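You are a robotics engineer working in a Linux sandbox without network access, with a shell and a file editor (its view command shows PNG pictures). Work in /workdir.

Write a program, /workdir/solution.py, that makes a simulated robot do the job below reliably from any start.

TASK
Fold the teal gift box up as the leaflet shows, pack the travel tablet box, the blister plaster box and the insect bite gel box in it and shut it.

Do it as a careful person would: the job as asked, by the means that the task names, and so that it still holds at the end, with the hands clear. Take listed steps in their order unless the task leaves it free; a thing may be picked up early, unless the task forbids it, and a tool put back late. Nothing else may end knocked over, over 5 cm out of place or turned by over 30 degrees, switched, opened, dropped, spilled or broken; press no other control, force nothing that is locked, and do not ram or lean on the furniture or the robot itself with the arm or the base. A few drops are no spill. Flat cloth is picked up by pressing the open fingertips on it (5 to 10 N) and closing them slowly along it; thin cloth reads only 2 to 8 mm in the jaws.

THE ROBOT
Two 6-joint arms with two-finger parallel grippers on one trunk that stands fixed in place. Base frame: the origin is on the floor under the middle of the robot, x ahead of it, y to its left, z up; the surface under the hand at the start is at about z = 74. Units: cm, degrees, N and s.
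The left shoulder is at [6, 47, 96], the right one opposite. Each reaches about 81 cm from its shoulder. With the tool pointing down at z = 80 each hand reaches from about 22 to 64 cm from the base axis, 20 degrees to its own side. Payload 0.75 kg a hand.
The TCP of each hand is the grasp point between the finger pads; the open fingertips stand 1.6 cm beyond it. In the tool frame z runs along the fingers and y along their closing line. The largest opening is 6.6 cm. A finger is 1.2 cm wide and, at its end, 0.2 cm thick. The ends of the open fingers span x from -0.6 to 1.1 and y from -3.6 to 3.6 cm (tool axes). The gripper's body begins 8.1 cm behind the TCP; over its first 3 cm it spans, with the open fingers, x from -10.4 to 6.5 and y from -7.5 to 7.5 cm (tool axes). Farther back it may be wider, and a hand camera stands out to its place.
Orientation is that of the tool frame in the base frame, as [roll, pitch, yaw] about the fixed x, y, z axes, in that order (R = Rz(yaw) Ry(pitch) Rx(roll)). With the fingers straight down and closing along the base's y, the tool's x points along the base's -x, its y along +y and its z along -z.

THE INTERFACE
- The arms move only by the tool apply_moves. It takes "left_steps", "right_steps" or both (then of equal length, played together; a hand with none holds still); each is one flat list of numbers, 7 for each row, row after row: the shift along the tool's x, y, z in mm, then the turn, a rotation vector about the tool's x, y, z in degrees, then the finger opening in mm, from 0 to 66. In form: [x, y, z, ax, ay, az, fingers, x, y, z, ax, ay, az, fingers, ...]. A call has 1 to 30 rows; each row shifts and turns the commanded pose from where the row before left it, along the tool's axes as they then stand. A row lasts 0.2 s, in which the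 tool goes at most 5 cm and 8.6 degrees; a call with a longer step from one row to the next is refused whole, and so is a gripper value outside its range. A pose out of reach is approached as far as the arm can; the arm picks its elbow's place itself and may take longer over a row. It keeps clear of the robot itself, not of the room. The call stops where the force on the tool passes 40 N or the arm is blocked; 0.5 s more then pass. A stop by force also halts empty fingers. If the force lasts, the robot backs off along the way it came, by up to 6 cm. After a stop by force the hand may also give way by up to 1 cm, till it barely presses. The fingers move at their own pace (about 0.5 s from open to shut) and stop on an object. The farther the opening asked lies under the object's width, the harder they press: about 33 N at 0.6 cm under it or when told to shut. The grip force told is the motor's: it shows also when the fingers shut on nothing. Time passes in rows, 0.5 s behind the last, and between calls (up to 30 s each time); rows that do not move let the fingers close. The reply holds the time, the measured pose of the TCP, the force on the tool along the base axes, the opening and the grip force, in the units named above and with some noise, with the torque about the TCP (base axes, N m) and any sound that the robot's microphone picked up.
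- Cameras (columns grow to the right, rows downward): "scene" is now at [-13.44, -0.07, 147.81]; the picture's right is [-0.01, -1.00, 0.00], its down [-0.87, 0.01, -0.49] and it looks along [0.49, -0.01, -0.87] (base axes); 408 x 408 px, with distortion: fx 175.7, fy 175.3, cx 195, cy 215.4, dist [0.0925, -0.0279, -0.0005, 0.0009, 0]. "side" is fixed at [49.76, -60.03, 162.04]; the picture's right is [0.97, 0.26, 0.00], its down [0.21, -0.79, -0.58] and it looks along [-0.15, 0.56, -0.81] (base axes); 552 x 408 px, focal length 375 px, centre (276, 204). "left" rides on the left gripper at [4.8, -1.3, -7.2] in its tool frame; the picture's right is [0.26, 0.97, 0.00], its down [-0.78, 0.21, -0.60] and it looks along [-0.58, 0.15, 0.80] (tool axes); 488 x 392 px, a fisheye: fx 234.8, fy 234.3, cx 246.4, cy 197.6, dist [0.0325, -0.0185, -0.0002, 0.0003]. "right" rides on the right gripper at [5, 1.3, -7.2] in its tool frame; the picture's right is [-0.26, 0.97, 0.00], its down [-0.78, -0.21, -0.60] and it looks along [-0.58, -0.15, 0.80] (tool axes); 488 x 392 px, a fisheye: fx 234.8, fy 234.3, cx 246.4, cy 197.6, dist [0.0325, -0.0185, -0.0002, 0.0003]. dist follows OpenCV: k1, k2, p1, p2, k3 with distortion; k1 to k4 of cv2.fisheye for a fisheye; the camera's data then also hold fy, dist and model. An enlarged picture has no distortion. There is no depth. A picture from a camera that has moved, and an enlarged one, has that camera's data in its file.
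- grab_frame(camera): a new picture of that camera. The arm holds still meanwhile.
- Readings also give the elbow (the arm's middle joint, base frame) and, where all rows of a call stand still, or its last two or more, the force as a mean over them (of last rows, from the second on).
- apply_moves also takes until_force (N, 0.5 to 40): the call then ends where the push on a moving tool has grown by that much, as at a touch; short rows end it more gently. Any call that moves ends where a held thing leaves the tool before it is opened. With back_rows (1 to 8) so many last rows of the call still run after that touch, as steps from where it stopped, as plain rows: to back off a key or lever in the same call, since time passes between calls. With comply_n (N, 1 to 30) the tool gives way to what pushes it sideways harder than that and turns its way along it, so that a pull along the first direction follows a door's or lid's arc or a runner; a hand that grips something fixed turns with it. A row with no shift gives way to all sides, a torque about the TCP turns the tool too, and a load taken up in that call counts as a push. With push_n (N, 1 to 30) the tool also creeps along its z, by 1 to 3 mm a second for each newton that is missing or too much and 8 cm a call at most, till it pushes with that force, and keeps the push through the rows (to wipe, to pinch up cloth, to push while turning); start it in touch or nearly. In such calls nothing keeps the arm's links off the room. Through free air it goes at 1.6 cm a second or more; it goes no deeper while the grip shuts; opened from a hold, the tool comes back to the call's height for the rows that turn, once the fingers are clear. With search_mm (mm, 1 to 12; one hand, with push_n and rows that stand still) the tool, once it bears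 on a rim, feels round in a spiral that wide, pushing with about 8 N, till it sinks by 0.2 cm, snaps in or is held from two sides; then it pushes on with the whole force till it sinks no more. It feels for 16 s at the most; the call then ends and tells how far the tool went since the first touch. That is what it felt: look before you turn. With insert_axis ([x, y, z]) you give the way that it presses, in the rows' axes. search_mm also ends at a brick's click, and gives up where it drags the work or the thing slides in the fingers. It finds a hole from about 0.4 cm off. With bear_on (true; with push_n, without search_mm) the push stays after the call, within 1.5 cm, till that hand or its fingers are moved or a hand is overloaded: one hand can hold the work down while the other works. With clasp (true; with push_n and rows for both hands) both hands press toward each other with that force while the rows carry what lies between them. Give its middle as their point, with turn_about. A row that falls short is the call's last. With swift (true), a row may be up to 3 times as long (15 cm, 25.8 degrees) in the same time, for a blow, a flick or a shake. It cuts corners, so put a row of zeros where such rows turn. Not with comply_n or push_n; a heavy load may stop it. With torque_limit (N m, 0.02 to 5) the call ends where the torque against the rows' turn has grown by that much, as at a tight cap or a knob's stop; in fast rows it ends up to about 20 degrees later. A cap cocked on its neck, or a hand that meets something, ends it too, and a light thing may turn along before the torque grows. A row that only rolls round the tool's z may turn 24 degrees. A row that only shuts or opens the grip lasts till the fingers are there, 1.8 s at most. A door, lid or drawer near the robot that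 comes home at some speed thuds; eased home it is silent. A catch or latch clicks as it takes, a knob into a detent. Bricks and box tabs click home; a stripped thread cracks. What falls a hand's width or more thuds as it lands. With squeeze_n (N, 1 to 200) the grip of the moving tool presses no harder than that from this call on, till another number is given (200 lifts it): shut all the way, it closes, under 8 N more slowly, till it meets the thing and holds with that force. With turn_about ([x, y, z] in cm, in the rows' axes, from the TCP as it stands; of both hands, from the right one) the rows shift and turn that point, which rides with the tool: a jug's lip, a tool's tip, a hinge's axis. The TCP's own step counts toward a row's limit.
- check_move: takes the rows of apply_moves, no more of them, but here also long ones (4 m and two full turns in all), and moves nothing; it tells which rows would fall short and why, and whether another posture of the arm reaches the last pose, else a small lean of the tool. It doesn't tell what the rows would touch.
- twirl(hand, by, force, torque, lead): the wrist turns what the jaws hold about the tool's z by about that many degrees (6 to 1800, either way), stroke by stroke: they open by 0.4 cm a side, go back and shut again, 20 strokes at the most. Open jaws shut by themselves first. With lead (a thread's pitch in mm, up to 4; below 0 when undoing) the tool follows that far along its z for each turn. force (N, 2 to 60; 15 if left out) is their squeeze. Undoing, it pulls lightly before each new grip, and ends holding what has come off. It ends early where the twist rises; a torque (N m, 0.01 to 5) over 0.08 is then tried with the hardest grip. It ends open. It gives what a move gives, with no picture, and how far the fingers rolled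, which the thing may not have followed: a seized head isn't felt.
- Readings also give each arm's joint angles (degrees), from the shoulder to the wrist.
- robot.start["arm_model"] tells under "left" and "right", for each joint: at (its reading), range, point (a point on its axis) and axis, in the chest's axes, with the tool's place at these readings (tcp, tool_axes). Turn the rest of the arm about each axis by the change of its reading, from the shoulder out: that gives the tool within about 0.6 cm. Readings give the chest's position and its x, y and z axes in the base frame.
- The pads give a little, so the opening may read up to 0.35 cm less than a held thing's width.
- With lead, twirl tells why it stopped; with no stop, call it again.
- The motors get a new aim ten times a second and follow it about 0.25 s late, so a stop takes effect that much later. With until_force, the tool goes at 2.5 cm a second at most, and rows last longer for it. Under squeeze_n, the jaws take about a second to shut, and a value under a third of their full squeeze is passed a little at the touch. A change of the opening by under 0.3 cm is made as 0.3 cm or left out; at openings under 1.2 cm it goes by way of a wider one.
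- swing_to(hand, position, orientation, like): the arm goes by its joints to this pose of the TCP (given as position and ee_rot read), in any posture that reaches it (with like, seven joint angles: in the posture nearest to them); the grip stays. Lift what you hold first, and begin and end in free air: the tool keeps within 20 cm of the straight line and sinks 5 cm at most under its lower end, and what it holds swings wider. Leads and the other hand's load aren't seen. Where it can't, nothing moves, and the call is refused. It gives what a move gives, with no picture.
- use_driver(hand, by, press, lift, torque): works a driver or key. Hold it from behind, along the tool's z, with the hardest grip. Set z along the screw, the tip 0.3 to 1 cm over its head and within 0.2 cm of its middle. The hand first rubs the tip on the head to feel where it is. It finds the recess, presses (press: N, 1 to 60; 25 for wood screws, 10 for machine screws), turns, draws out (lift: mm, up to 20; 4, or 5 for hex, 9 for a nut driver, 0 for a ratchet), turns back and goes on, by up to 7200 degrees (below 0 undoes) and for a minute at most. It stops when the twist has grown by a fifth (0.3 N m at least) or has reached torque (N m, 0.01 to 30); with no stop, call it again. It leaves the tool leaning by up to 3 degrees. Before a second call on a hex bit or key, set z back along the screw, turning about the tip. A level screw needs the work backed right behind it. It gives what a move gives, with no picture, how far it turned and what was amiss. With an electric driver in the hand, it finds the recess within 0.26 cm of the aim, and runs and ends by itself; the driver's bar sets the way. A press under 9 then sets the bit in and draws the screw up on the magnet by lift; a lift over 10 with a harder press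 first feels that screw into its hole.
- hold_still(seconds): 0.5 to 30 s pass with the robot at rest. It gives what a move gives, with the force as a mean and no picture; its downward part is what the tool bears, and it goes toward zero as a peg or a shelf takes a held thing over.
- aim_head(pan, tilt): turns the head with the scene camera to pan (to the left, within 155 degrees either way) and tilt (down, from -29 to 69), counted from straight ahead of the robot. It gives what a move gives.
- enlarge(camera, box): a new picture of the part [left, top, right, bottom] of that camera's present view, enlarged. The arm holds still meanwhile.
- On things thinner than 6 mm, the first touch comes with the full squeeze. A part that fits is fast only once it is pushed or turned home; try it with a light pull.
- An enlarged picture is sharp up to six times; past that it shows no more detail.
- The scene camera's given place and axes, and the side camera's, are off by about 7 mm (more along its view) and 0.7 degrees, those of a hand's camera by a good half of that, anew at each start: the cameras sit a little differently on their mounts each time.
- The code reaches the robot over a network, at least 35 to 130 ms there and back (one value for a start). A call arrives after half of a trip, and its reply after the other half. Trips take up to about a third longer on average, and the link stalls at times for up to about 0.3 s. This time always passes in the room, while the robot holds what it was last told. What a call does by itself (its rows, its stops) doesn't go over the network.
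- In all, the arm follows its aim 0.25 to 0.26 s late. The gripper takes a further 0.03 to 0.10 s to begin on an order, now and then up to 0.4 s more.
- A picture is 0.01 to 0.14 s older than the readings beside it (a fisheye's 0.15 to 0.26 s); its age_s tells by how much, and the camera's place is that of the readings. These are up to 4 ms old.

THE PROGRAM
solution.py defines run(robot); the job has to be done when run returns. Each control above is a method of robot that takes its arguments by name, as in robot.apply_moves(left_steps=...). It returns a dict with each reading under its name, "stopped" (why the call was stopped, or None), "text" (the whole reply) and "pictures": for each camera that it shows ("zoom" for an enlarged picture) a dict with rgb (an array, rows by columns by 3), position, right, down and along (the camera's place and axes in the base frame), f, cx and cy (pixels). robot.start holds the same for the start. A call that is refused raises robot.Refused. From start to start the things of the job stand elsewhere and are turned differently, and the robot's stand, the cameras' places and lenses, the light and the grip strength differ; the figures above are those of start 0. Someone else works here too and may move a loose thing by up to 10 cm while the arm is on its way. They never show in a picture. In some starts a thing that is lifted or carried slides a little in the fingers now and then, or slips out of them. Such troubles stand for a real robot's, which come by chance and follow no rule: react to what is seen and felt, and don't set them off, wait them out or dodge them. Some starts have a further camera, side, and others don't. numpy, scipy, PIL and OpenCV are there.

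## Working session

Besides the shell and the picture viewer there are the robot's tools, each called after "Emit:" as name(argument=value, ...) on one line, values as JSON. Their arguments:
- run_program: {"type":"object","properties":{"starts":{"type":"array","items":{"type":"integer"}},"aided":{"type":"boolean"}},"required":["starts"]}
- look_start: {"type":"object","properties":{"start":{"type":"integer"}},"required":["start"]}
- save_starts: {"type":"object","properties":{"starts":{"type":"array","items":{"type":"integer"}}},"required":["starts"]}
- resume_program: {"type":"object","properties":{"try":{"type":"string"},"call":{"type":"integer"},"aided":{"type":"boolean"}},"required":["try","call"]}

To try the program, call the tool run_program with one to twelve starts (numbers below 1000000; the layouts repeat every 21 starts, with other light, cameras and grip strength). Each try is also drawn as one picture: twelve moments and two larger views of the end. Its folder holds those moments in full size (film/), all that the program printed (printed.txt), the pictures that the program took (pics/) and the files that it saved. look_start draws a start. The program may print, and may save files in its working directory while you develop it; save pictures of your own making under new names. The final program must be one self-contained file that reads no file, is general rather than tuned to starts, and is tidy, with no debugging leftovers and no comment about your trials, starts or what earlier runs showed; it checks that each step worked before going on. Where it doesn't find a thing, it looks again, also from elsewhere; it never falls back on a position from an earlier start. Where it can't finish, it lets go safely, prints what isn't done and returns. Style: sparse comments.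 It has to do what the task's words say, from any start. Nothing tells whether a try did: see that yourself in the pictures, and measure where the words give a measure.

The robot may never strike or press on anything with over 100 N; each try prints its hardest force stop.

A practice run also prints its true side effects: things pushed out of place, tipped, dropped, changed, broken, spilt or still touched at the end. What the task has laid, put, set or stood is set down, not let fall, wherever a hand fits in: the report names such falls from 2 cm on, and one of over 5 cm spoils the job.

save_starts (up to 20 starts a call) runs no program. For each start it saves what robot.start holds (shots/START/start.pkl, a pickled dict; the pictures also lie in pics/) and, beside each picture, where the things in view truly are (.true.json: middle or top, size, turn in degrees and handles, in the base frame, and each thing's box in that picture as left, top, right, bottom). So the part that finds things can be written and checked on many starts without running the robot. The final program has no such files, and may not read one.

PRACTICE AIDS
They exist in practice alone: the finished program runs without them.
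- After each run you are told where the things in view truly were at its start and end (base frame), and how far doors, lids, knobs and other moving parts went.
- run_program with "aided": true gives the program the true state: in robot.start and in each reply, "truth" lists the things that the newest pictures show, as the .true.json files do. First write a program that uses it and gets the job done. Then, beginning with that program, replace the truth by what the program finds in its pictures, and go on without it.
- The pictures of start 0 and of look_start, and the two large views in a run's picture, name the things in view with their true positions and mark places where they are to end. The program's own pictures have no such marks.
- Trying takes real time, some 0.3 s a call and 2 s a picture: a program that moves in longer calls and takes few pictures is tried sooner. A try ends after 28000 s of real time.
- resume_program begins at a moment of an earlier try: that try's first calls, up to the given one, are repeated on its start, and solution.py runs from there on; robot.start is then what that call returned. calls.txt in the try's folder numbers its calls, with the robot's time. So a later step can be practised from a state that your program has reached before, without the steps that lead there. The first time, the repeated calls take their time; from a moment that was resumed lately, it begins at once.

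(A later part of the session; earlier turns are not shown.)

Emit:
resume_program(try="010_start2", call=41, aided=true)

```text
start 2: the program ran to its end; ended at 111 s after 36 calls; force stops 0; side effects: travel box is still touched; picture: runs/011_start2/film.png
truly, at the start (base frame, cm): teal gift box middle [46.1, -2.9, 74.1], turned -172.0 degrees; travel tablet box middle [46.4, 24.7, 74.9], turned -97.0 degrees; teal gift box inside top [46.1, -3.1, 74.3], turned -172.0 degrees; blister plaster box middle [56.5, 35.1, 74.8], turned 12.0 degrees; insect bite gel box middle [62.9, -39.7, 75.0], turned 103.0 degrees; teal gift box inner wall middle [43.9, 12.4, 74.1], turned to 0.0 degrees (shut 90.0, open 0.0); teal gift box wall top middle [44.3, 9.8, 74.1], turned to -0.0 degrees (shut 90.0, open 0.0); teal gift box front wall middle [44.7, 7.1, 74.1], turned to -0.0 degrees (shut 90.0, open 0.0); teal gift box right front ear middle [33.7, 5.7, 74.1], turned to -0.0 degrees (shut 90.0, open 0.0); teal gift box left front ear middle [55.6, 8.8, 74.1], turned to -0.0 degrees (shut 90.0, open 0.0); teal gift box right back ear middle [36.5, -14.4, 74.1], turned to 0.0 degrees (shut 90.0, open 0.0); teal gift box right side middle [35.1, -4.4, 74.1], turned to 0.0 degrees (shut 90.0, open 0.0); teal gift box right lid wing middle [38.9, -24.0, 74.1], turned to 0.0 degrees (shut 90.0, open 0.0); teal gift box back wall middle [47.4, -12.9, 74.1], turned to -0.0 degrees (shut 90.0, open 0.0); teal gift box left side middle [57.0, -1.4, 74.1], turned to 0.0 degrees (shut 90.0, open 0.0); teal gift box lid middle [48.8, -22.4, 74.1], turned to 0.0 degrees (shut 90.0, open 0.0)
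truly, at the end (base frame, cm): teal gift box middle [47.7, -3.3, 74.1], turned -171.0 degrees; travel tablet box middle [46.4, 24.7, 74.9], turned -97.0 degrees; teal gift box inside top [47.8, -3.4, 74.3], turned -171.0 degrees; blister plaster box middle [56.5, 35.1, 74.8], turned 12.0 degrees; insect bite gel box middle [62.9, -39.7, 75.0], turned 103.0 degrees; teal gift box front wall middle [46.1, 6.7, 74.2], turned to 0.0 degrees (shut 90.0, open 0.0); teal gift box wall top middle [45.7, 9.4, 74.2], turned to -0.0 degrees (shut 90.0, open 0.0); teal gift box right back ear middle [38.4, -14.9, 74.2], turned to 0.0 degrees (shut 90.0, open 0.0); teal gift box right side middle [36.8, -5.0, 74.2], turned to 0.8 degrees (shut 90.0, open 0.0); teal gift box inner wall middle [45.3, 12.1, 74.2], turned to -0.0 degrees (shut 90.0, open 0.0); teal gift box left front ear middle [57.0, 8.6, 74.2], turned to 0.0 degrees (shut 90.0, open 0.0); teal gift box right front ear middle [35.2, 5.1, 74.2], turned to 0.0 degrees (shut 90.0, open 0.0); teal gift box left side middle [58.7, -1.5, 74.2], turned to 0.0 degrees (shut 90.0, open 0.0); teal gift box back wall middle [49.3, -13.2, 74.1], turned to -0.0 degrees (shut 90.0, open 0.0); teal gift box right lid wing middle [41.0, -24.5, 74.2], turned to 0.0 degrees (shut 90.0, open 0.0); teal gift box left back ear middle [60.2, -11.4, 74.2], turned to 0.0 degrees (shut 90.0, open 0.0)
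truly, parts that move: teal gift box inner wall turns from 90 (shut) to 0 (open) degrees: 0 at the start, 0 to 0 on the way, -0 at the end; teal gift box wall top turns from 90 (shut) to 0 (open) degrees: -0 at the start, -0 to -0 on the way, -0 at the end; teal gift box front wall turns from 90 (shut) to 0 (open) degrees: -0 at the start, -0 to -0 on the way, 0 at the end; teal gift box right front ear turns from 90 (shut) to 0 (open) degrees: -0 at the start, -0 to -0 on the way, 0 at the end; teal gift box left front ear turns from 90 (shut) to 0 (open) degrees: -0 at the start, -0 to -0 on the way, 0 at the end; teal gift box right back ear turns from 90 (shut) to 0 (open) degrees: 0 at the start, 0 to 0 on the way, 0 at the end; teal gift box right side turns from 90 (shut) to 0 (open) degrees: 0 at the start, 0 to 1.7 on the way, 0.8 at the end; teal gift box right lid wing turns from 90 (shut) to 0 (open) degrees: 0 at the start, 0 to 0 on the way, 0 at the end
down [14.28  5.85  0.03] [-4.6 -7.4  4.3]
in 13.4 [13.89  5.81  0.01] ([47.1, -3.4, 74.1], -173.0, 0)  rerr=[-0.4   0.13 -0.01] F=[ -8. -10.   5.]
in 13.2 [13.46  5.79  0.05] ([47.1, -3.4, 74.1], -173.0, 0)  rerr=[-0.19  0.19  0.06] F=[-12. -10.  11.]
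in 13.0 [13.21  5.86  0.03] ([47.3, -3.4, 74.1], -172.0, 0)  rerr=[0.06 0.14 0.04] F=[-10. -11.   8.]
in 12.8 [13.22  6.01  0.05] ([47.5, -3.3, 74.1], -172.0, 0)  rerr=[0.08 0.04 0.05] F=[-9. -8.  5.]
in 12.6 [13.09  6.07  0.04] ([47.7, -3.3, 74.1], -171.0, 0)  rerr=[ 0.22 -0.03  0.05] F=[ -9. -11.   4.]
arc 4 [13.07  6.14  0.23] ([47.7, -3.3, 74.2], -171.0, 0) RS=2 rerr=[ 0.28 -0.08 -0.05] F=[  3.   7. -10.]
arc 8 [12.68  5.92  0.88] ([47.7, -3.3, 74.1], -171.0, 0) RS=1 rerr=[0.61 0.16 0.37] F=[-1. -2. -8.]
arc 14 [12.53  6.14  1.31] ([47.7, -3.3, 74.1], -171.0, 0) RS=1 rerr=[ 0.7  -0.04  0.39] F=[-0. -1. -7.]
arc 22 [12.38  6.13  1.84] ([47.7, -3.3, 74.1], -171.0, 0) RS=1 rerr=[ 0.68 -0.04  0.4 ] F=[-1. -1. -8.]
arc 35 [11.97  6.14  2.73] ([47.7, -3.3, 74.1], -171.0, 0) RS=1 rerr=[ 0.65 -0.05  0.48] F=[ 0. -1. -7.]
down [15.    6.05  0.1 ] [ -4.8 -10.7  11.7]
in 13.4 [14.53  5.76  0.1 ] ([47.7, -3.3, 74.1], -171.0, 0) RS=1 rerr=[-0.45  0.2   0.1 ] F=[ -7. -10.   9.]
in 13.2 [14.1   5.81  0.12] ([47.7, -3.3, 74.1], -171.0, 0) RS=1 rerr=[-0.22  0.18  0.13] F=[-6. -8.  5.]
in 13.0 [13.78  5.88  0.1 ] ([47.7, -3.3, 74.1], -171.0, 0) RS=1 rerr=[-0.09  0.13  0.1 ] F=[-6. -7.  4.]
in 12.8 [13.2   6.22  0.11] ([47.7, -3.3, 74.1], -171.0, 0) RS=1 rerr=[ 0.32 -0.19  0.12] F=[-5. -8.  7.]
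in 12.6 [13.09  6.13  0.06] ([47.7, -3.3, 74.1], -171.0, 0) RS=1 rerr=[ 0.22 -0.09  0.07] F=[-8. -8.  6.]
arc 4 [12.87  6.09  0.64] ([47.7, -3.3, 74.1], -171.0, 0) RS=1 rerr=[ 0.45 -0.05  0.39] F=[ 5. 10. -8.]
arc 8 [12.88  6.01  0.94] ([47.7, -3.3, 74.1], -171.0, 0) RS=1 rerr=[0.4  0.04 0.41] F=[ 3. 10. -9.]
arc 14 [12.68  6.34  1.21] ([47.7, -3.3, 74.1], -171.0, 0) RS=1 rerr=[ 0.58 -0.27  0.26] F=[ 3.  5. -8.]
arc 22 [12.42  6.16  1.82] ([47.7, -3.3, 74.1], -171.0, 0) RS=1 rerr=[ 0.63 -0.09  0.36] F=[-1. -1. -7.]
arc 35 [11.98  6.14  2.73] ([47.7, -3.3, 74.1], -171.0, 0) RS=1 rerr=[ 0.63 -0.07  0.48] F=[ 1.  3. -7.]
```

```bash
cd /workdir && ls && wc -l dev/*.py && cat dev/a_base.py dev/b_arm.py
```

```text
dev
pics
runs
shots
solution.py
start0
v
   53 dev/a_base.py
   38 dev/an1.py
   29 dev/an2.py
   37 dev/an3.py
   18 dev/an4.py
   12 dev/an5.py
  211 dev/b_arm.py
    3 dev/build.py
  139 dev/c_see.py
   36 dev/d_job0.py
   54 dev/e1.py
   25 dev/e2.py
   38 dev/exp1.py
   56 dev/fit0.py
   30 dev/kin.py
   68 dev/x_dbg.py
  847 total
"""Folds the teal gift box, packs the three cartons and shuts it.  Units: cm, degrees, N."""
import cv2
import numpy as np
from scipy.ndimage import map_coordinates
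from scipy.optimize import least_squares
from scipy.spatial.transform import Rotation

TABLE = 74.0
CARD = 0.2
X, Y, Z = np.eye(3)


class Failed(Exception):
    pass


def vec(*values):
    return np.array(values, float)


def unit(v):
    v = np.asarray(v, float)
    return v / np.linalg.norm(v, axis=-1, keepdims=True)


def sin(a):
    return np.sin(np.radians(a))


def cos(a):
    return np.cos(np.radians(a))


def atan2(y, x):
    return np.degrees(np.arctan2(y, x))


def wrap(a):
    return (a + 180) % 360 - 180


def rot(v):
    return cv2.Rodrigues(np.radians(np.asarray(v, float)))[0]


def rotvec(R):
    return Rotation.from_matrix(R).as_rotvec(degrees=True)


def tool_frame(z, x):
    z = unit(z)
    x = unit(x - z * (z @ x))
    return np.column_stack([x, np.cross(z, x), z])
# ---------------------------------------------------------------- arms

JOINTS = [0, 1, 3, 4, 5, 6]
LOW = vec(-170, -100, 5, -170, -100, -170)
HIGH = vec(170, 69.5, 175, 170, 122, 170)
TIP = vec(0.55, 0, 1.6)
SAG = vec(0.2, 0.183, 0.18, 0.7, 0.4, 0.7)
FRICTION = vec(0.13, 0.5, 0.5, 0.22, 0.24, 0.2)
LOAD_FRICTION = vec(0, 0.09, 0, 0, 0, 0)


class Chain:
    """Kinematics of one arm; err holds joint zeros (6), shoulder shift (3), tilt (2) and link lengths (3)."""

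    def __init__(self, shoulder, err=np.zeros(14)):
        self.sign = -np.sign(shoulder[1])
        self.zero = err[:6]
        self.origin = shoulder + err[6:9]
        self.base = rot([err[9], err[10], 0])
        self.upper = vec(5.955, 0, 30 + err[11])
        self.fore, self.hand = 30 + err[12], 19.97 + err[13]

    def links(self, q):
        q = q + self.zero
        R, p, axes, points = self.base, self.origin, [], []
        for angle, axis, step in zip(q, [Z * self.sign, Y, Y, Z * self.sign, Y, Z * self.sign],
                                     [0 * Z, self.upper, 0 * Z, self.fore * Z, 0 * Z, self.hand * Z]):
            axes.append(R @ axis)
            points.append(p)
            R = R @ rot(axis * angle)
            p = p + R @ step
        return p, R, np.array(axes), np.array(points)

    def pose(self, q):
        return self.links(q)[:2]

    def joints(self, p, R, near=None):
        w = self.base.T @ (p - R[:, 2] * self.hand - self.origin)
        upper, reach = np.linalg.norm(self.upper), np.linalg.norm(w)
        c = (reach ** 2 - upper ** 2 - self.fore ** 2) / (2 * upper * self.fore)
        if abs(c) > 1:
            return None
        bend, offset = np.degrees(np.arccos(c)), atan2(self.upper[0], self.upper[2])
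        waist = atan2(w[1], w[0])
        lift = atan2(np.hypot(w[0], w[1]), w[2]) - atan2(self.fore * sin(bend), upper + self.fore * c) - offset
        M = (self.base @ rot(Z * waist) @ rot(Y * (lift + bend + offset))).T @ R
        q = vec(waist * self.sign, lift, bend + offset, atan2(M[1, 2], M[0, 2]) * self.sign,
                atan2(np.hypot(M[0, 2], M[1, 2]), M[2, 2]), atan2(M[2, 1], -M[2, 0]) * self.sign) - self.zero
        if near is not None:
            q = near + wrap(q - near)
        return q

    def load(self, q, force=(0, 0, 0)):
        """Joint torques (N m) from the arm's weight and from pressing with that force."""
        p, R, axes, P = self.links(q)
        masses = [(1, 0.79, P[1] + 0.68 * (P[2] - P[1])), (2, 0.73, P[2] + 0.62 * (P[4] - P[2])),
                  (4, 0.115, P[4] + 4.7 * R[:, 2]), (5, 0.6, p - 10 * R[:, 2] - 0.8 * R[:, 0])]
        torque = np.cross(axes, p + R @ TIP - P) @ np.asarray(force) * -0.01
        for link, mass, centre in masses:
            torque[:link + 1] += (np.cross(axes, centre - P)[:, 2] * -0.0981 * mass)[:link + 1]
        return torque


class Pose:
    """The point midway between the fingertips, the tool's axes, the opening and the force to press with."""

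    def __init__(self, tip, R, width, force=(0, 0, 0)):
        self.tip, self.R, self.width, self.force = np.asarray(tip, float), R, width, np.asarray(force, float)

    def moved(self, shift=(0, 0, 0), width=None, force=None):
        return Pose(self.tip + shift, self.R, self.width if width is None else width,
                    self.force if force is None else force)

    def blend(self, other, t):
        return Pose(self.tip + t * (other.tip - self.tip), self.R @ rot(t * rotvec(self.R.T @ other.R)),
                    self.width + t * (other.width - self.width), self.force + t * (other.force - self.force))


class Arm:
    """Turns true fingertip poses into commands that allow for the sag and friction of the joints."""

    def __init__(self, name, start):
        self.name = name
        self.shoulder = np.array(start['arm_model'][name]['point'][1]) + np.round(start['chest position'])
        self.nominal = self.true = Chain(self.shoulder)
        self.mount = np.zeros(6)
        self.trim = {1: np.zeros(6), -1: np.zeros(6)}
        self.read(start)
        self.command = self.q.copy()
        self.aim = self.pose()

    def read(self, reply):
        n = self.name
        self.reading = (np.array(reply[n + '_position']),
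                        Rotation.from_euler('xyz', reply[n + '_ee_rot'], degrees=True).as_matrix())
        self.q = np.array(reply[n + '_joint angles'])[JOINTS]
        fine = self.nominal.joints(*self.reading, near=self.q)
        if fine is not None and np.abs(fine - self.q).max() < 0.3:
            self.q = np.clip(fine, self.q - 0.05, self.q + 0.05)
        self.width = reply[n + '_width']
        self.force = np.array(reply[n + '_contact_force'])

    def pose(self):
        p, R = self.true.pose(self.q)
        return Pose(p + R @ TIP, R, self.width)

    def solve(self, pose, near=None):
        return self.true.joints(pose.tip - pose.R @ TIP, pose.R, near)

    def reaches(self, pose, margin=0.0):
        q = self.solve(pose)
        return q is not None and bool(np.all(q > LOW + margin) and np.all(q < HIGH - margin) and q[4] > 8)

    def commands(self, poses):
        """Joint commands for a run of poses, and the way in which each joint last moves."""
        at, out, way = self.q, [], np.zeros(6)
        for pose in poses:
            q = self.solve(pose, at)
            if q is None or np.any(q < LOW - 3) or np.any(q > HIGH + 3):
                raise Failed('a pose is out of reach of the %s arm' % self.name)
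            torque = self.nominal.load(q, pose.force)
            way = np.where(np.abs(q - at) > 0.02, np.sign(q - at), way)
            band = FRICTION + LOAD_FRICTION * np.abs(torque)
            trim = np.where(way > 0, self.trim[1], np.where(way < 0, self.trim[-1], (self.trim[1] + self.trim[-1]) / 2))
            out.append(np.clip(q - SAG * torque + way * band + trim, LOW - 4, HIGH + vec(4, 0.4, 2, 4, 3, 4)))
            at = np.where(np.abs(q - at) > 0.02, q, at)
        return out, way, q

    def rows(self, commands, poses):
        rows = []
        p, R = self.nominal.pose(self.command)
        for command, pose in zip(commands, poses):
            p1, R1 = self.nominal.pose(command)
            rows.append([*(10 * R.T @ (p1 - p)), *rotvec(R.T @ R1), 10 * np.clip(pose.width, 0, 6.6)])
            p, R = p1, R1
        return np.array(rows)

    def learn(self, way, wanted, before):
        for sign in (1, -1):
            moved = (way == sign) & (sign * (self.q - before) > 0.15)
            self.trim[sign] = np.clip(self.trim[sign] + 0.5 * moved * (wanted - self.q), -0.7, 0.7)


class Rig:
    """Both arms and the cameras."""

    def __init__(self, robot):
        self.robot = robot
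        self.arms = {n: Arm(n, robot.start) for n in ('left', 'right')}
        self.last = robot.start

    def take(self, reply):
        self.last = reply
        for arm in self.arms.values():
            if arm.name + '_position' in reply:
                arm.read(reply)
        return reply

    def swing(self, arm, pose):
        q = arm.solve(pose)
        q = q - SAG * arm.nominal.load(q)
        p, R = arm.nominal.pose(q)
        angles = Rotation.from_matrix(R).as_euler('xyz', degrees=True)
        self.take(self.robot.swing_to(hand=arm.name, position=p.tolist(), orientation=angles.tolist(),
                                      like=np.insert(q, 2, 0).tolist()))
        arm.command, arm.aim = q, pose.moved(width=arm.aim.width)

    def move(self, paths, step=2.0, learn=False):
        """Plays lists of poses (one list an arm, all of one length), at most `step` cm a row."""
        runs = {arm: [] for arm in paths}
        at = {arm: arm.aim for arm in paths}
        for goals in zip(*paths.values()):
            goals = dict(zip(paths, goals))
            size = max(max(np.linalg.norm(g.tip - at[a].tip), np.linalg.norm(rotvec(at[a].R.T @ g.R)) / 2.5,
                           np.linalg.norm(g.force - at[a].force) / 10)
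                       for a, g in goals.items())
            count = max(1, int(np.ceil(size / step)))
            for arm, goal in goals.items():
                runs[arm] += [at[arm].blend(goal, (i + 1) / count) for i in range(count)]
            at = goals
        if step > 0.6:
            for arm, run in runs.items():
                end, prior = run[-1], ([arm.aim] + run)[-2]
                run[-1:] = [prior.blend(end, t) for t in (0.7, 0.93, 1)]
        plans = {arm: arm.commands(run) for arm, run in runs.items()}
        before = {arm: arm.q for arm in paths}
        rows = {arm: arm.rows(plans[arm][0], runs[arm]) for arm in paths}
        total = len(next(iter(rows.values())))
        for first in range(0, total, 30):
            steps = {arm.name + '_steps': r[first:first + 30].ravel().tolist() for arm, r in rows.items()}
            reply = self.take(self.robot.apply_moves(**steps))
            if reply['stopped']:
                raise Failed('a move was stopped: ' + reply['stopped'])
        for arm, (commands, way, wanted) in plans.items():
            arm.command, arm.aim = commands[-1], at[arm]
            if learn:
                arm.learn(way, wanted, before[arm])

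    def go(self, arm, *poses, step=2.0, learn=False):
        self.move({arm: list(poses)}, step, learn)

    def settle(self, *arms, tolerance=0.12):
        """Corrects what is left between aim and reading; for hands in free air."""
        for _ in range(3):
            off = [a for a in arms if np.linalg.norm(a.pose().tip - a.aim.tip) > tolerance]
            if not off:
                break
            self.move({a: [a.aim] * 2 for a in off}, 0.5, learn=True)

    def look(self, camera):
        return self.take(self.robot.grab_frame(camera=camera))['pictures'][camera]
```

```bash
cd /workdir && cat dev/c_see.py dev/d_job0.py dev/x_dbg.py dev/e2.py dev/build.py
```

```text
# ---------------------------------------------------------------- cameras

class View:
    """A picture with its camera's pose."""

    def __init__(self, picture):
        self.pic = picture
        self.rgb = picture['rgb'].astype(np.float32)
        u, _, v = np.linalg.svd(np.column_stack([picture['right'], picture['down'], picture['along']]))
        self.p, self.R = np.array(picture['position'], float), u @ v

    def project(self, points, p=None, R=None):
        pic = self.pic
        x, y, z = ((points - (self.p if p is None else p)) @ (self.R if R is None else R)).T
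        k = pic.get('dist')
        if pic.get('model') == 'fisheye':
            r = np.hypot(x, y) + 1e-9
            t = np.minimum(np.arctan2(r, z), 1.45)
            s = t * (1 + t * t * (k[0] + t * t * (k[1] + t * t * (k[2] + t * t * k[3])))) / r
            u, v = x * s, y * s
        else:
            u, v = x / np.maximum(z, 0.1), y / np.maximum(z, 0.1)
            if k is not None:
                r2 = np.minimum(u * u + v * v, 3.0)
                s = 1 + r2 * (k[0] + r2 * (k[1] + r2 * k[4]))
                u, v = (u * s + 2 * k[2] * u * v + k[3] * (r2 + 2 * u * u),
                        v * s + k[2] * (r2 + 2 * v * v) + 2 * k[3] * u * v)
        return np.stack([pic['cx'] - 0.5 + pic['f'] * u, pic['cy'] - 0.5 + pic.get('fy', pic['f']) * v], -1)

    def sample(self, image, points):
        uv = self.project(points.reshape(-1, 3)).astype(np.float32).reshape(points.shape[:-1] + (2,))
        return cv2.remap(image, uv[..., 0], uv[..., 1], cv2.INTER_LINEAR)


RIM = [[(0, -17.65), (4.55, -17.65)], [(4.7, -17.92), (6.5, -17.92)], [(6.65, -17.63), (8.15, -17.63), (8.35, -13.15)],
       [(8.9, -13.15), (12.2, -13.15), (13.22, -11.2), (13.22, -7.3)], [(13.45, -7.3), (13.45, 7.3)],
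       [(13.3, 7.3), (13.3, 10.8), (12.25, 12.7), (8.9, 12.7)],
       [(11.0, 15.1), (12.3, 17.4), (12.3, 24.4), (8.4, 25.9)], [(7.8, 26.9), (6.6, 30.7), (0, 30.7)]]


def flat_rim():
    points, normals = [], []
    for line in RIM:
        for a, b in zip(np.array(line, float), np.array(line[1:], float)):
            length, d = np.linalg.norm(b - a), unit(b - a)
            for t in np.linspace(0.3, length - 0.3, int(length / 0.5)):
                for s in (1, -1):
                    points.append([s * (a[0] + d[0] * t), a[1] + d[1] * t, CARD * 0.75])
                    normals.append([s * d[1], -d[0], 0])
    return np.array(points), np.array(normals)


def fit_flat(view, points, normals, reach=30):
    """The camera pose that lays the blank's rim on its teal edges, and that pose's information matrix."""
    rgb = view.rgb
    total = rgb.sum(2) + 1
    teal = cv2.GaussianBlur((rgb[..., 1] - rgb[..., 0]) / 255, (0, 0), 0.7)
    inner = (((rgb[..., 1] - rgb[..., 0]) / total > 0.08) & (total > 100)).astype(np.float32)
    outer = ((rgb[..., 0] >= rgb[..., 1] * 0.93) & (total > 270)).astype(np.float32)
    p, R = view.p.copy(), view.R.copy()
    prior = np.diag([1, 1, 1, 0.1, 0.1, 0.1])
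    for span in [s for s in (30, 30, 20, 12, 8, 5, 3, 3) if s <= reach]:
        uv = view.project(points, p, R)
        along = unit(view.project(points + 0.05 * np.cross(Z, normals), p, R) - uv + 1e-9)
        n = view.project(points + 0.05 * normals, p, R) - uv
        n = unit(n - along * (n * along).sum(1)[:, None] + 1e-9)
        s = np.arange(-span - 3, span + 3.01, 0.5)
        line = uv[:, None] + n[:, None] * s[None, :, None]
        T, I, O = (map_coordinates(a, [line[..., 1], line[..., 0]], order=1) for a in (teal, inner, outer))
        drop = T[:, 5:-7] - T[:, 7:-5]
        score = drop * (I[:, :-12] > 0.9) * (O[:, 12:] > 0.9)
        i, k = np.arange(len(uv)), np.clip(score.argmax(1), 1, score.shape[1] - 2)
        a, b, c = drop[i, k - 1], drop[i, k], drop[i, k + 1]
        ok = (score[i, k] > 0.015) & (b >= a) & (b >= c) & (unit(points - p) @ R[:, 2] > 0.2)
        if ok.sum() < 40:
            return None
        seen = (uv + n * (s[6:-6][k] + 0.25 * (a - c) / np.minimum(a - 2 * b + c, -1e-6))[:, None])[ok]
        sigma = max(span / 5, 0.5)
        for _ in range(3):
            def miss(x):
                return ((view.project(points[ok], p + x[:3], rot(x[3:]) @ R) - seen) * n[ok]).sum(1)
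            r = miss(np.zeros(6))
            J = np.array([(miss(0.01 * e) - r) / 0.01 for e in np.eye(6)]).T
            w = 1 / (sigma ** 2 + r ** 2)
            info = J.T @ (J * w[:, None])
            x = -np.linalg.solve(info + prior, J.T @ (w * r) + prior @ np.r_[p - view.p, rotvec(R @ view.R.T)])
            p, R = p + x[:3], rot(x[3:]) @ R
    if np.median(np.abs(r)) > 0.7:
        return None
    return p, R, info


def camera_in_tool(view, reading):
    return reading[1].T @ (view.p - reading[0]), reading[1].T @ view.R


def fingertip_rays(view, reading, width):
    """Camera-frame rays to the outer corner of each fingertip, with that corner's place in the tool frame."""
    p, R = reading
    found = []
    for side in (-1, 1):
        corner = vec(1.03, side * (width / 2 + 0.12), 1.6)
        x, y = np.meshgrid(np.arange(-1.5, 2.8, 0.02), corner[1] + np.arange(-1.5, 1.5, 0.02))
        grey = view.sample(view.rgb.max(2), np.stack([x, y, np.full_like(x, 1.6)], -1) @ R.T + p)
        dark, bright = np.percentile(grey, 8), np.percentile(grey[:, -40:], 5)
        if bright < 1.8 * dark:
            continue
        _, labels, stats, _ = cv2.connectedComponentsWithStats((grey < (dark + bright) / 2).astype(np.uint8))
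        finger = labels == 1 + stats[1:, 4].argmax()
        end = finger & (x > x[finger].max() - 0.05)
        seen = vec(x[finger].max(), y[end].mean(), 1.6)
        if np.linalg.norm(seen - corner) < 1.3:
            found.append((unit(view.R.T @ (R @ seen + p - view.p)), corner))
    return found


ARM_SPREAD = vec(1, 1, 1, 3, 2, 3, 0.4, 0.4, 0.4, 0.3, 0.3, 0.15, 0.15, 0.1, 0.4, 0.4, 0.4, 0.4, 0.4, 0.4)


def calibrate(arm, shots, tips):
    """Fits the arm's errors to camera poses found from the blank; returns the misfit at the fingertips."""
    floor = np.diag(vec(0.08, 0.08, 0.08, 0.3, 0.3, 0.3) ** 2)
    weights = [np.linalg.cholesky(np.linalg.inv(4 * np.linalg.inv(info + 1e-3 * np.eye(6)) + floor)).T
               for *_, info in shots]

    def misses(x):
        chain, out = Chain(arm.shoulder, x[:14]), []
        for q, (cp, cR), p, R, _ in shots:
            tp, tR = chain.pose(q)
            out.append(np.r_[tp + tR @ (cp + x[14:17]) - p, rotvec(tR @ rot(x[17:]) @ cR @ R.T)])
        return out

    def residuals(x):
        rays = [(unit(corner - cp - x[14:17]) - rot(x[17:]) @ cR @ ray) / 0.004 for ray, corner, (cp, cR) in tips]
        return np.concatenate([w @ m for w, m in zip(weights, misses(x))] + rays + [x / ARM_SPREAD])

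    x = least_squares(residuals, np.zeros(20), loss='soft_l1', f_scale=2, x_scale=ARM_SPREAD, max_nfev=25).x
    arm.true, arm.mount, arm.errors = Chain(arm.shoulder, x[:14]), x[14:], x
    return np.array(misses(x))
class Box:
    def __init__(s, c, yaw):
        s.place(c, yaw)
    def place(s, c, yaw):
        s.c, s.yaw = np.array(c, float), yaw
        s.R = rot(Z * yaw); s.flip = 1 if s.R[0, 0] < 0 else -1
        s.A = s.R @ np.diag([s.flip, 1, 1])
    def at(s, *p): return s.c + s.A @ vec(*p)
    def dir(s, *p): return s.A @ vec(*p)
    def pose(s, tip, z, x, width, finger=None):
        R = tool_frame(s.dir(*z), s.dir(*x)); t = s.at(*tip)
        if finger is not None: t = t - R[:, 1] * np.sign(R[:, 1] @ s.dir(*finger)) * width / 2
        return Pose(t, R, width)
class Job:
    def __init__(s, robot):
        s.rig = Rig(robot)
    def setup(s):
        rig = s.rig; s.box = box = Box(*fine_box(rig))
        s.front, s.back = (rig.arms['left'], rig.arms['right'])[::box.flip]
        P, N = flat_rim(); P = P @ box.R.T + box.c; N = N @ box.R.T
        for arm in rig.arms.values():
            sg = np.sign(arm.shoulder[1]); arm.park = Pose(vec(36, 33 * sg, 97), tool_frame(-Z, -X), 6.6)
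            rig.swing(arm, arm.park)
        for arm in rig.arms.values():
            sg = np.sign(arm.shoulder[1]); shots, tips = [], []
            for dx, dy, h, tx, ty, turn in [(0, 10, 16, 0, 15, 0), (-6, 8, 10, 15, 0, -60), (2, 6, 9, 0, 35, -100), (2, 2, 10, 20, 40, -40), (-4, 0, 9, 10, 25, 50), (0, 8, 12, -5, 10, 90)]:
                z = unit([np.tan(np.radians(tx)), -sg * np.tan(np.radians(ty)), -1])
                pose = Pose(box.c + vec(dx, sg * dy, h), tool_frame(z, rot(Z * turn * sg) @ -X), 6.6)
                while not arm.reaches(pose, 3): pose = pose.moved(unit((arm.shoulder - pose.tip) * [1, 1, 0]))
                rig.go(arm, pose, step=2.5, learn=True); e0 = arm.pose().tip - pose.tip
                v = View(rig.look(arm.name)); ct = camera_in_tool(v, arm.reading); f = fit_flat(v, P, N)
                tips += [(*x, ct) for x in fingertip_rays(v, arm.reading, arm.width)]
                if f: shots.append((arm.q, ct, *f))
                print(arm.name, e0, arm.q.round(), f is not None)
            m = calibrate(arm, shots, tips); print(arm.errors, np.abs(m).mean(0), arm.trim)
            arm.aim = arm.pose(); rig.go(arm, arm.park, step=2.5, learn=True)
# ---- debugging helpers
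import pickle, os, traceback
np.set_printoptions(precision=2, suppress=True, linewidth=200)
SHORT = {'back wall':'BW','lid':'LID','left back ear':'lbe','right back ear':'rbe','left front ear':'lfe','right front ear':'rfe','left lid wing':'lw','right lid wing':'rw','left side':'LS','right side':'RS','inner wall':'IW','wall top':'WT','front wall':'FW','lid flap':'FL'}
SNAPS = []
def truth(rig):
    return {t['name']: t for t in rig.last.get('truth') or []}
def true_box(rig):
    T = truth(rig); b = T['teal gift box']; c = np.array(b['centre']); c[2] = TABLE
    return c, b['yaw']
def fine_box(rig):
    T = truth(rig); c, yaw = true_box(rig)
    far = [t['centre'] for n, t in T.items() if n[14:] in ('lid', 'lid flap', 'back wall')]
    near = [t['centre'] for n, t in T.items() if n[14:] in ('inner wall', 'wall top', 'front wall', '')]
    v = np.mean(far, 0) - np.mean(near, 0)
    return c, atan2(v[1], v[0]) - 90
def angles(rig):
    return {SHORT[n[14:]]: t['now'] for n, t in truth(rig).items() if 'now' in t}
def say(rig, tag, *arms, only=None):
    T = truth(rig); b = T.get('teal gift box')
    s = ' '.join(f'{k}={v:.0f}' for k, v in sorted(angles(rig).items()) if abs(v) > 0.7 and (only is None or k in only))
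    e = ' '.join(f'{a.name[0]}err={a.pose().tip - a.aim.tip} F={a.force.round()}' for a in arms)
    snd = [l for l in rig.last['text'].split('\n') if 'sound' in l or 'click' in l or 'hear' in l]
    print(f"{tag:14s}", (b['centre'], b['yaw'], b['tilt']) if b else '', s, e, *snd)
def snap(rig, tag, point, half=14, camera='side'):
    pics = rig.robot.start['pictures'] if not hasattr(rig, 'pics0') else rig.pics0
    v = View(pics[camera]); uv = v.project(np.array([point]))[0]
    r = half * v.pic['f'] / np.linalg.norm(point - v.p); h, w = v.rgb.shape[:2]
    box = [int(max(0, uv[0] - r * w / h)), int(max(0, uv[1] - r)), int(min(w, uv[0] + r * w / h)), int(min(h, uv[1] + r))]
    keep(tag, rig.take(rig.robot.enlarge(camera=camera, box=box))['pictures']['zoom']['rgb'])
def keep(tag, rgb):
    im = cv2.resize(np.ascontiguousarray(rgb[..., ::-1]).astype(np.uint8), (400, 320), interpolation=cv2.INTER_AREA)
    im = (255 * (im / 255.) ** 0.8).astype(np.uint8)
    cv2.putText(im, tag, (4, 16), 0, 0.55, (0, 0, 255), 2); SNAPS.append(im)
    for s in range((len(SNAPS) - 1) // 12, (len(SNAPS) - 1) // 12 + 1):
        ims = SNAPS[s * 12:s * 12 + 12]; ims = ims + [im * 0] * (-len(ims) % 4)
        cv2.imwrite(f'sheet{s}.png', np.vstack([np.hstack(ims[i:i + 4]) for i in range(0, len(ims), 4)]))
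class Counter:
    def __init__(s, robot): s.r = robot; s.n = 0; s.start = robot.start; s.Refused = robot.Refused
    def __getattr__(s, k):
        f = getattr(s.r, k)
        def g(**a):
            out = f(**a); s.n += 1; return out
        return g
def save(name, job):
    rb = job.rig.robot; job.rig.robot = None; job.rig.pics0 = getattr(job.rig, 'pics0', rb.start['pictures'])
    import copyreg
    def plain(o):
        if isinstance(o, dict): return {k: plain(v) for k, v in o.items()}
        if isinstance(o, list): return [plain(v) for v in o]
        if type(o).__name__ in ('Job', 'Rig', 'Arm', 'Chain', 'Pose', 'Box', 'Item', 'View'):
            if id(o) in seen: return ('__ref__', id(o))
            seen.add(id(o)); return ('__obj__', type(o).__name__, id(o), plain(o.__dict__))
        return o
    seen = set(); pickle.dump((plain(job), rb.n), open(name + '.pkl', 'wb')); job.rig.robot = rb
    print('CHECKPOINT', name, 'call', rb.n)
def load(path, robot):
    objs = {}
    def build(o):
        if isinstance(o, dict): return {k: build(v) for k, v in o.items()}
        if isinstance(o, list): return [build(v) for v in o]
        if isinstance(o, tuple) and len(o) and isinstance(o[0], str) and o[0] == '__ref__': return objs[o[1]]
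        if isinstance(o, tuple) and len(o) and isinstance(o[0], str) and o[0] == '__obj__':
            x = objs[o[2]] = object.__new__(globals()[o[1]]); x.__dict__.update(build(o[3])); return x
        return o
    d, n = pickle.load(open('/workdir/runs/' + path + '.pkl', 'rb')); job = build(d)
    job.rig.robot = Counter(robot); job.rig.robot.n = n; job.rig.take(robot.start)
    return job
def run(robot):
    job = load('010_start2/held', robot)
    rig, box, F, B = job.rig, job.box, job.front, job.back
    def where():
        p = B.pose(); c, yaw = true_box(rig); t = p.tip + p.R[:, 1] * np.sign(p.R[:, 1] @ box.dir(1, 0, 0)) * p.width / 2
        return box.A.T @ (t - c)
    for t in (22, 45):
        lift = lambda u, h, fu=0, fz=0: box.pose((u, 6, h), (-sin(t), 0, -cos(t)), (0, 1, 0), 6.6, (1, 0, 0)).moved(force=box.dir(-fu, 0, -fz))
        rig.go(B, lift(14.2, 2), lift(14.2, 1)); rig.settle(B)
        rig.go(B, lift(14.2, 0), lift(14.2, 0, 0, 1), step=0.3); print('down', where(), B.force)
        for u, f in ((13.4, 2), (13.2, 4), (13.0, 6), (12.8, 8), (12.6, 10)):
            rig.go(B, lift(u, 0, f, 1), step=0.2); say(rig, f'in {u} {where()}', B)
            if where()[0] < 12.9: break
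        keep('in', rig.look(B.name)['rgb'])
        for a in (4, 8, 14, 22, 35):
            rig.go(B, lift(8.65 + 4 * cos(a), 4 * sin(a), f, 0), step=0.2); say(rig, f'arc {a} {where()}', B)
        keep('35', rig.look(B.name)['rgb'])
        if angles(rig)['RS'] > 15: break
        rig.go(B, lift(13, 4))
    if angles(rig)['RS'] < 15: return
    t = 22
    for a in (60, 90, 115, 140):
        rig.go(B, *[lift(8.65 + 3.8 * cos(b), 3.8 * sin(b)) for b in range(max(30, a - 60), a + 1, 5)], step=0.6); say(rig, f'arc {a} {where()}', B)
        rig.go(B, *[lift(8.65 + 3.8 * cos(b), 3.8 * sin(b)) for b in range(a, 20, -10)], step=1); say(rig, f'back {where()}', B)
    rig.take(robot.hold_still(seconds=10)); say(rig, 'wait')
import sys
parts=sys.argv[1:]
open('/workdir/solution.py','w').write('\n\n'.join(open(f'/workdir/dev/{p}.py').read() for p in parts))
```

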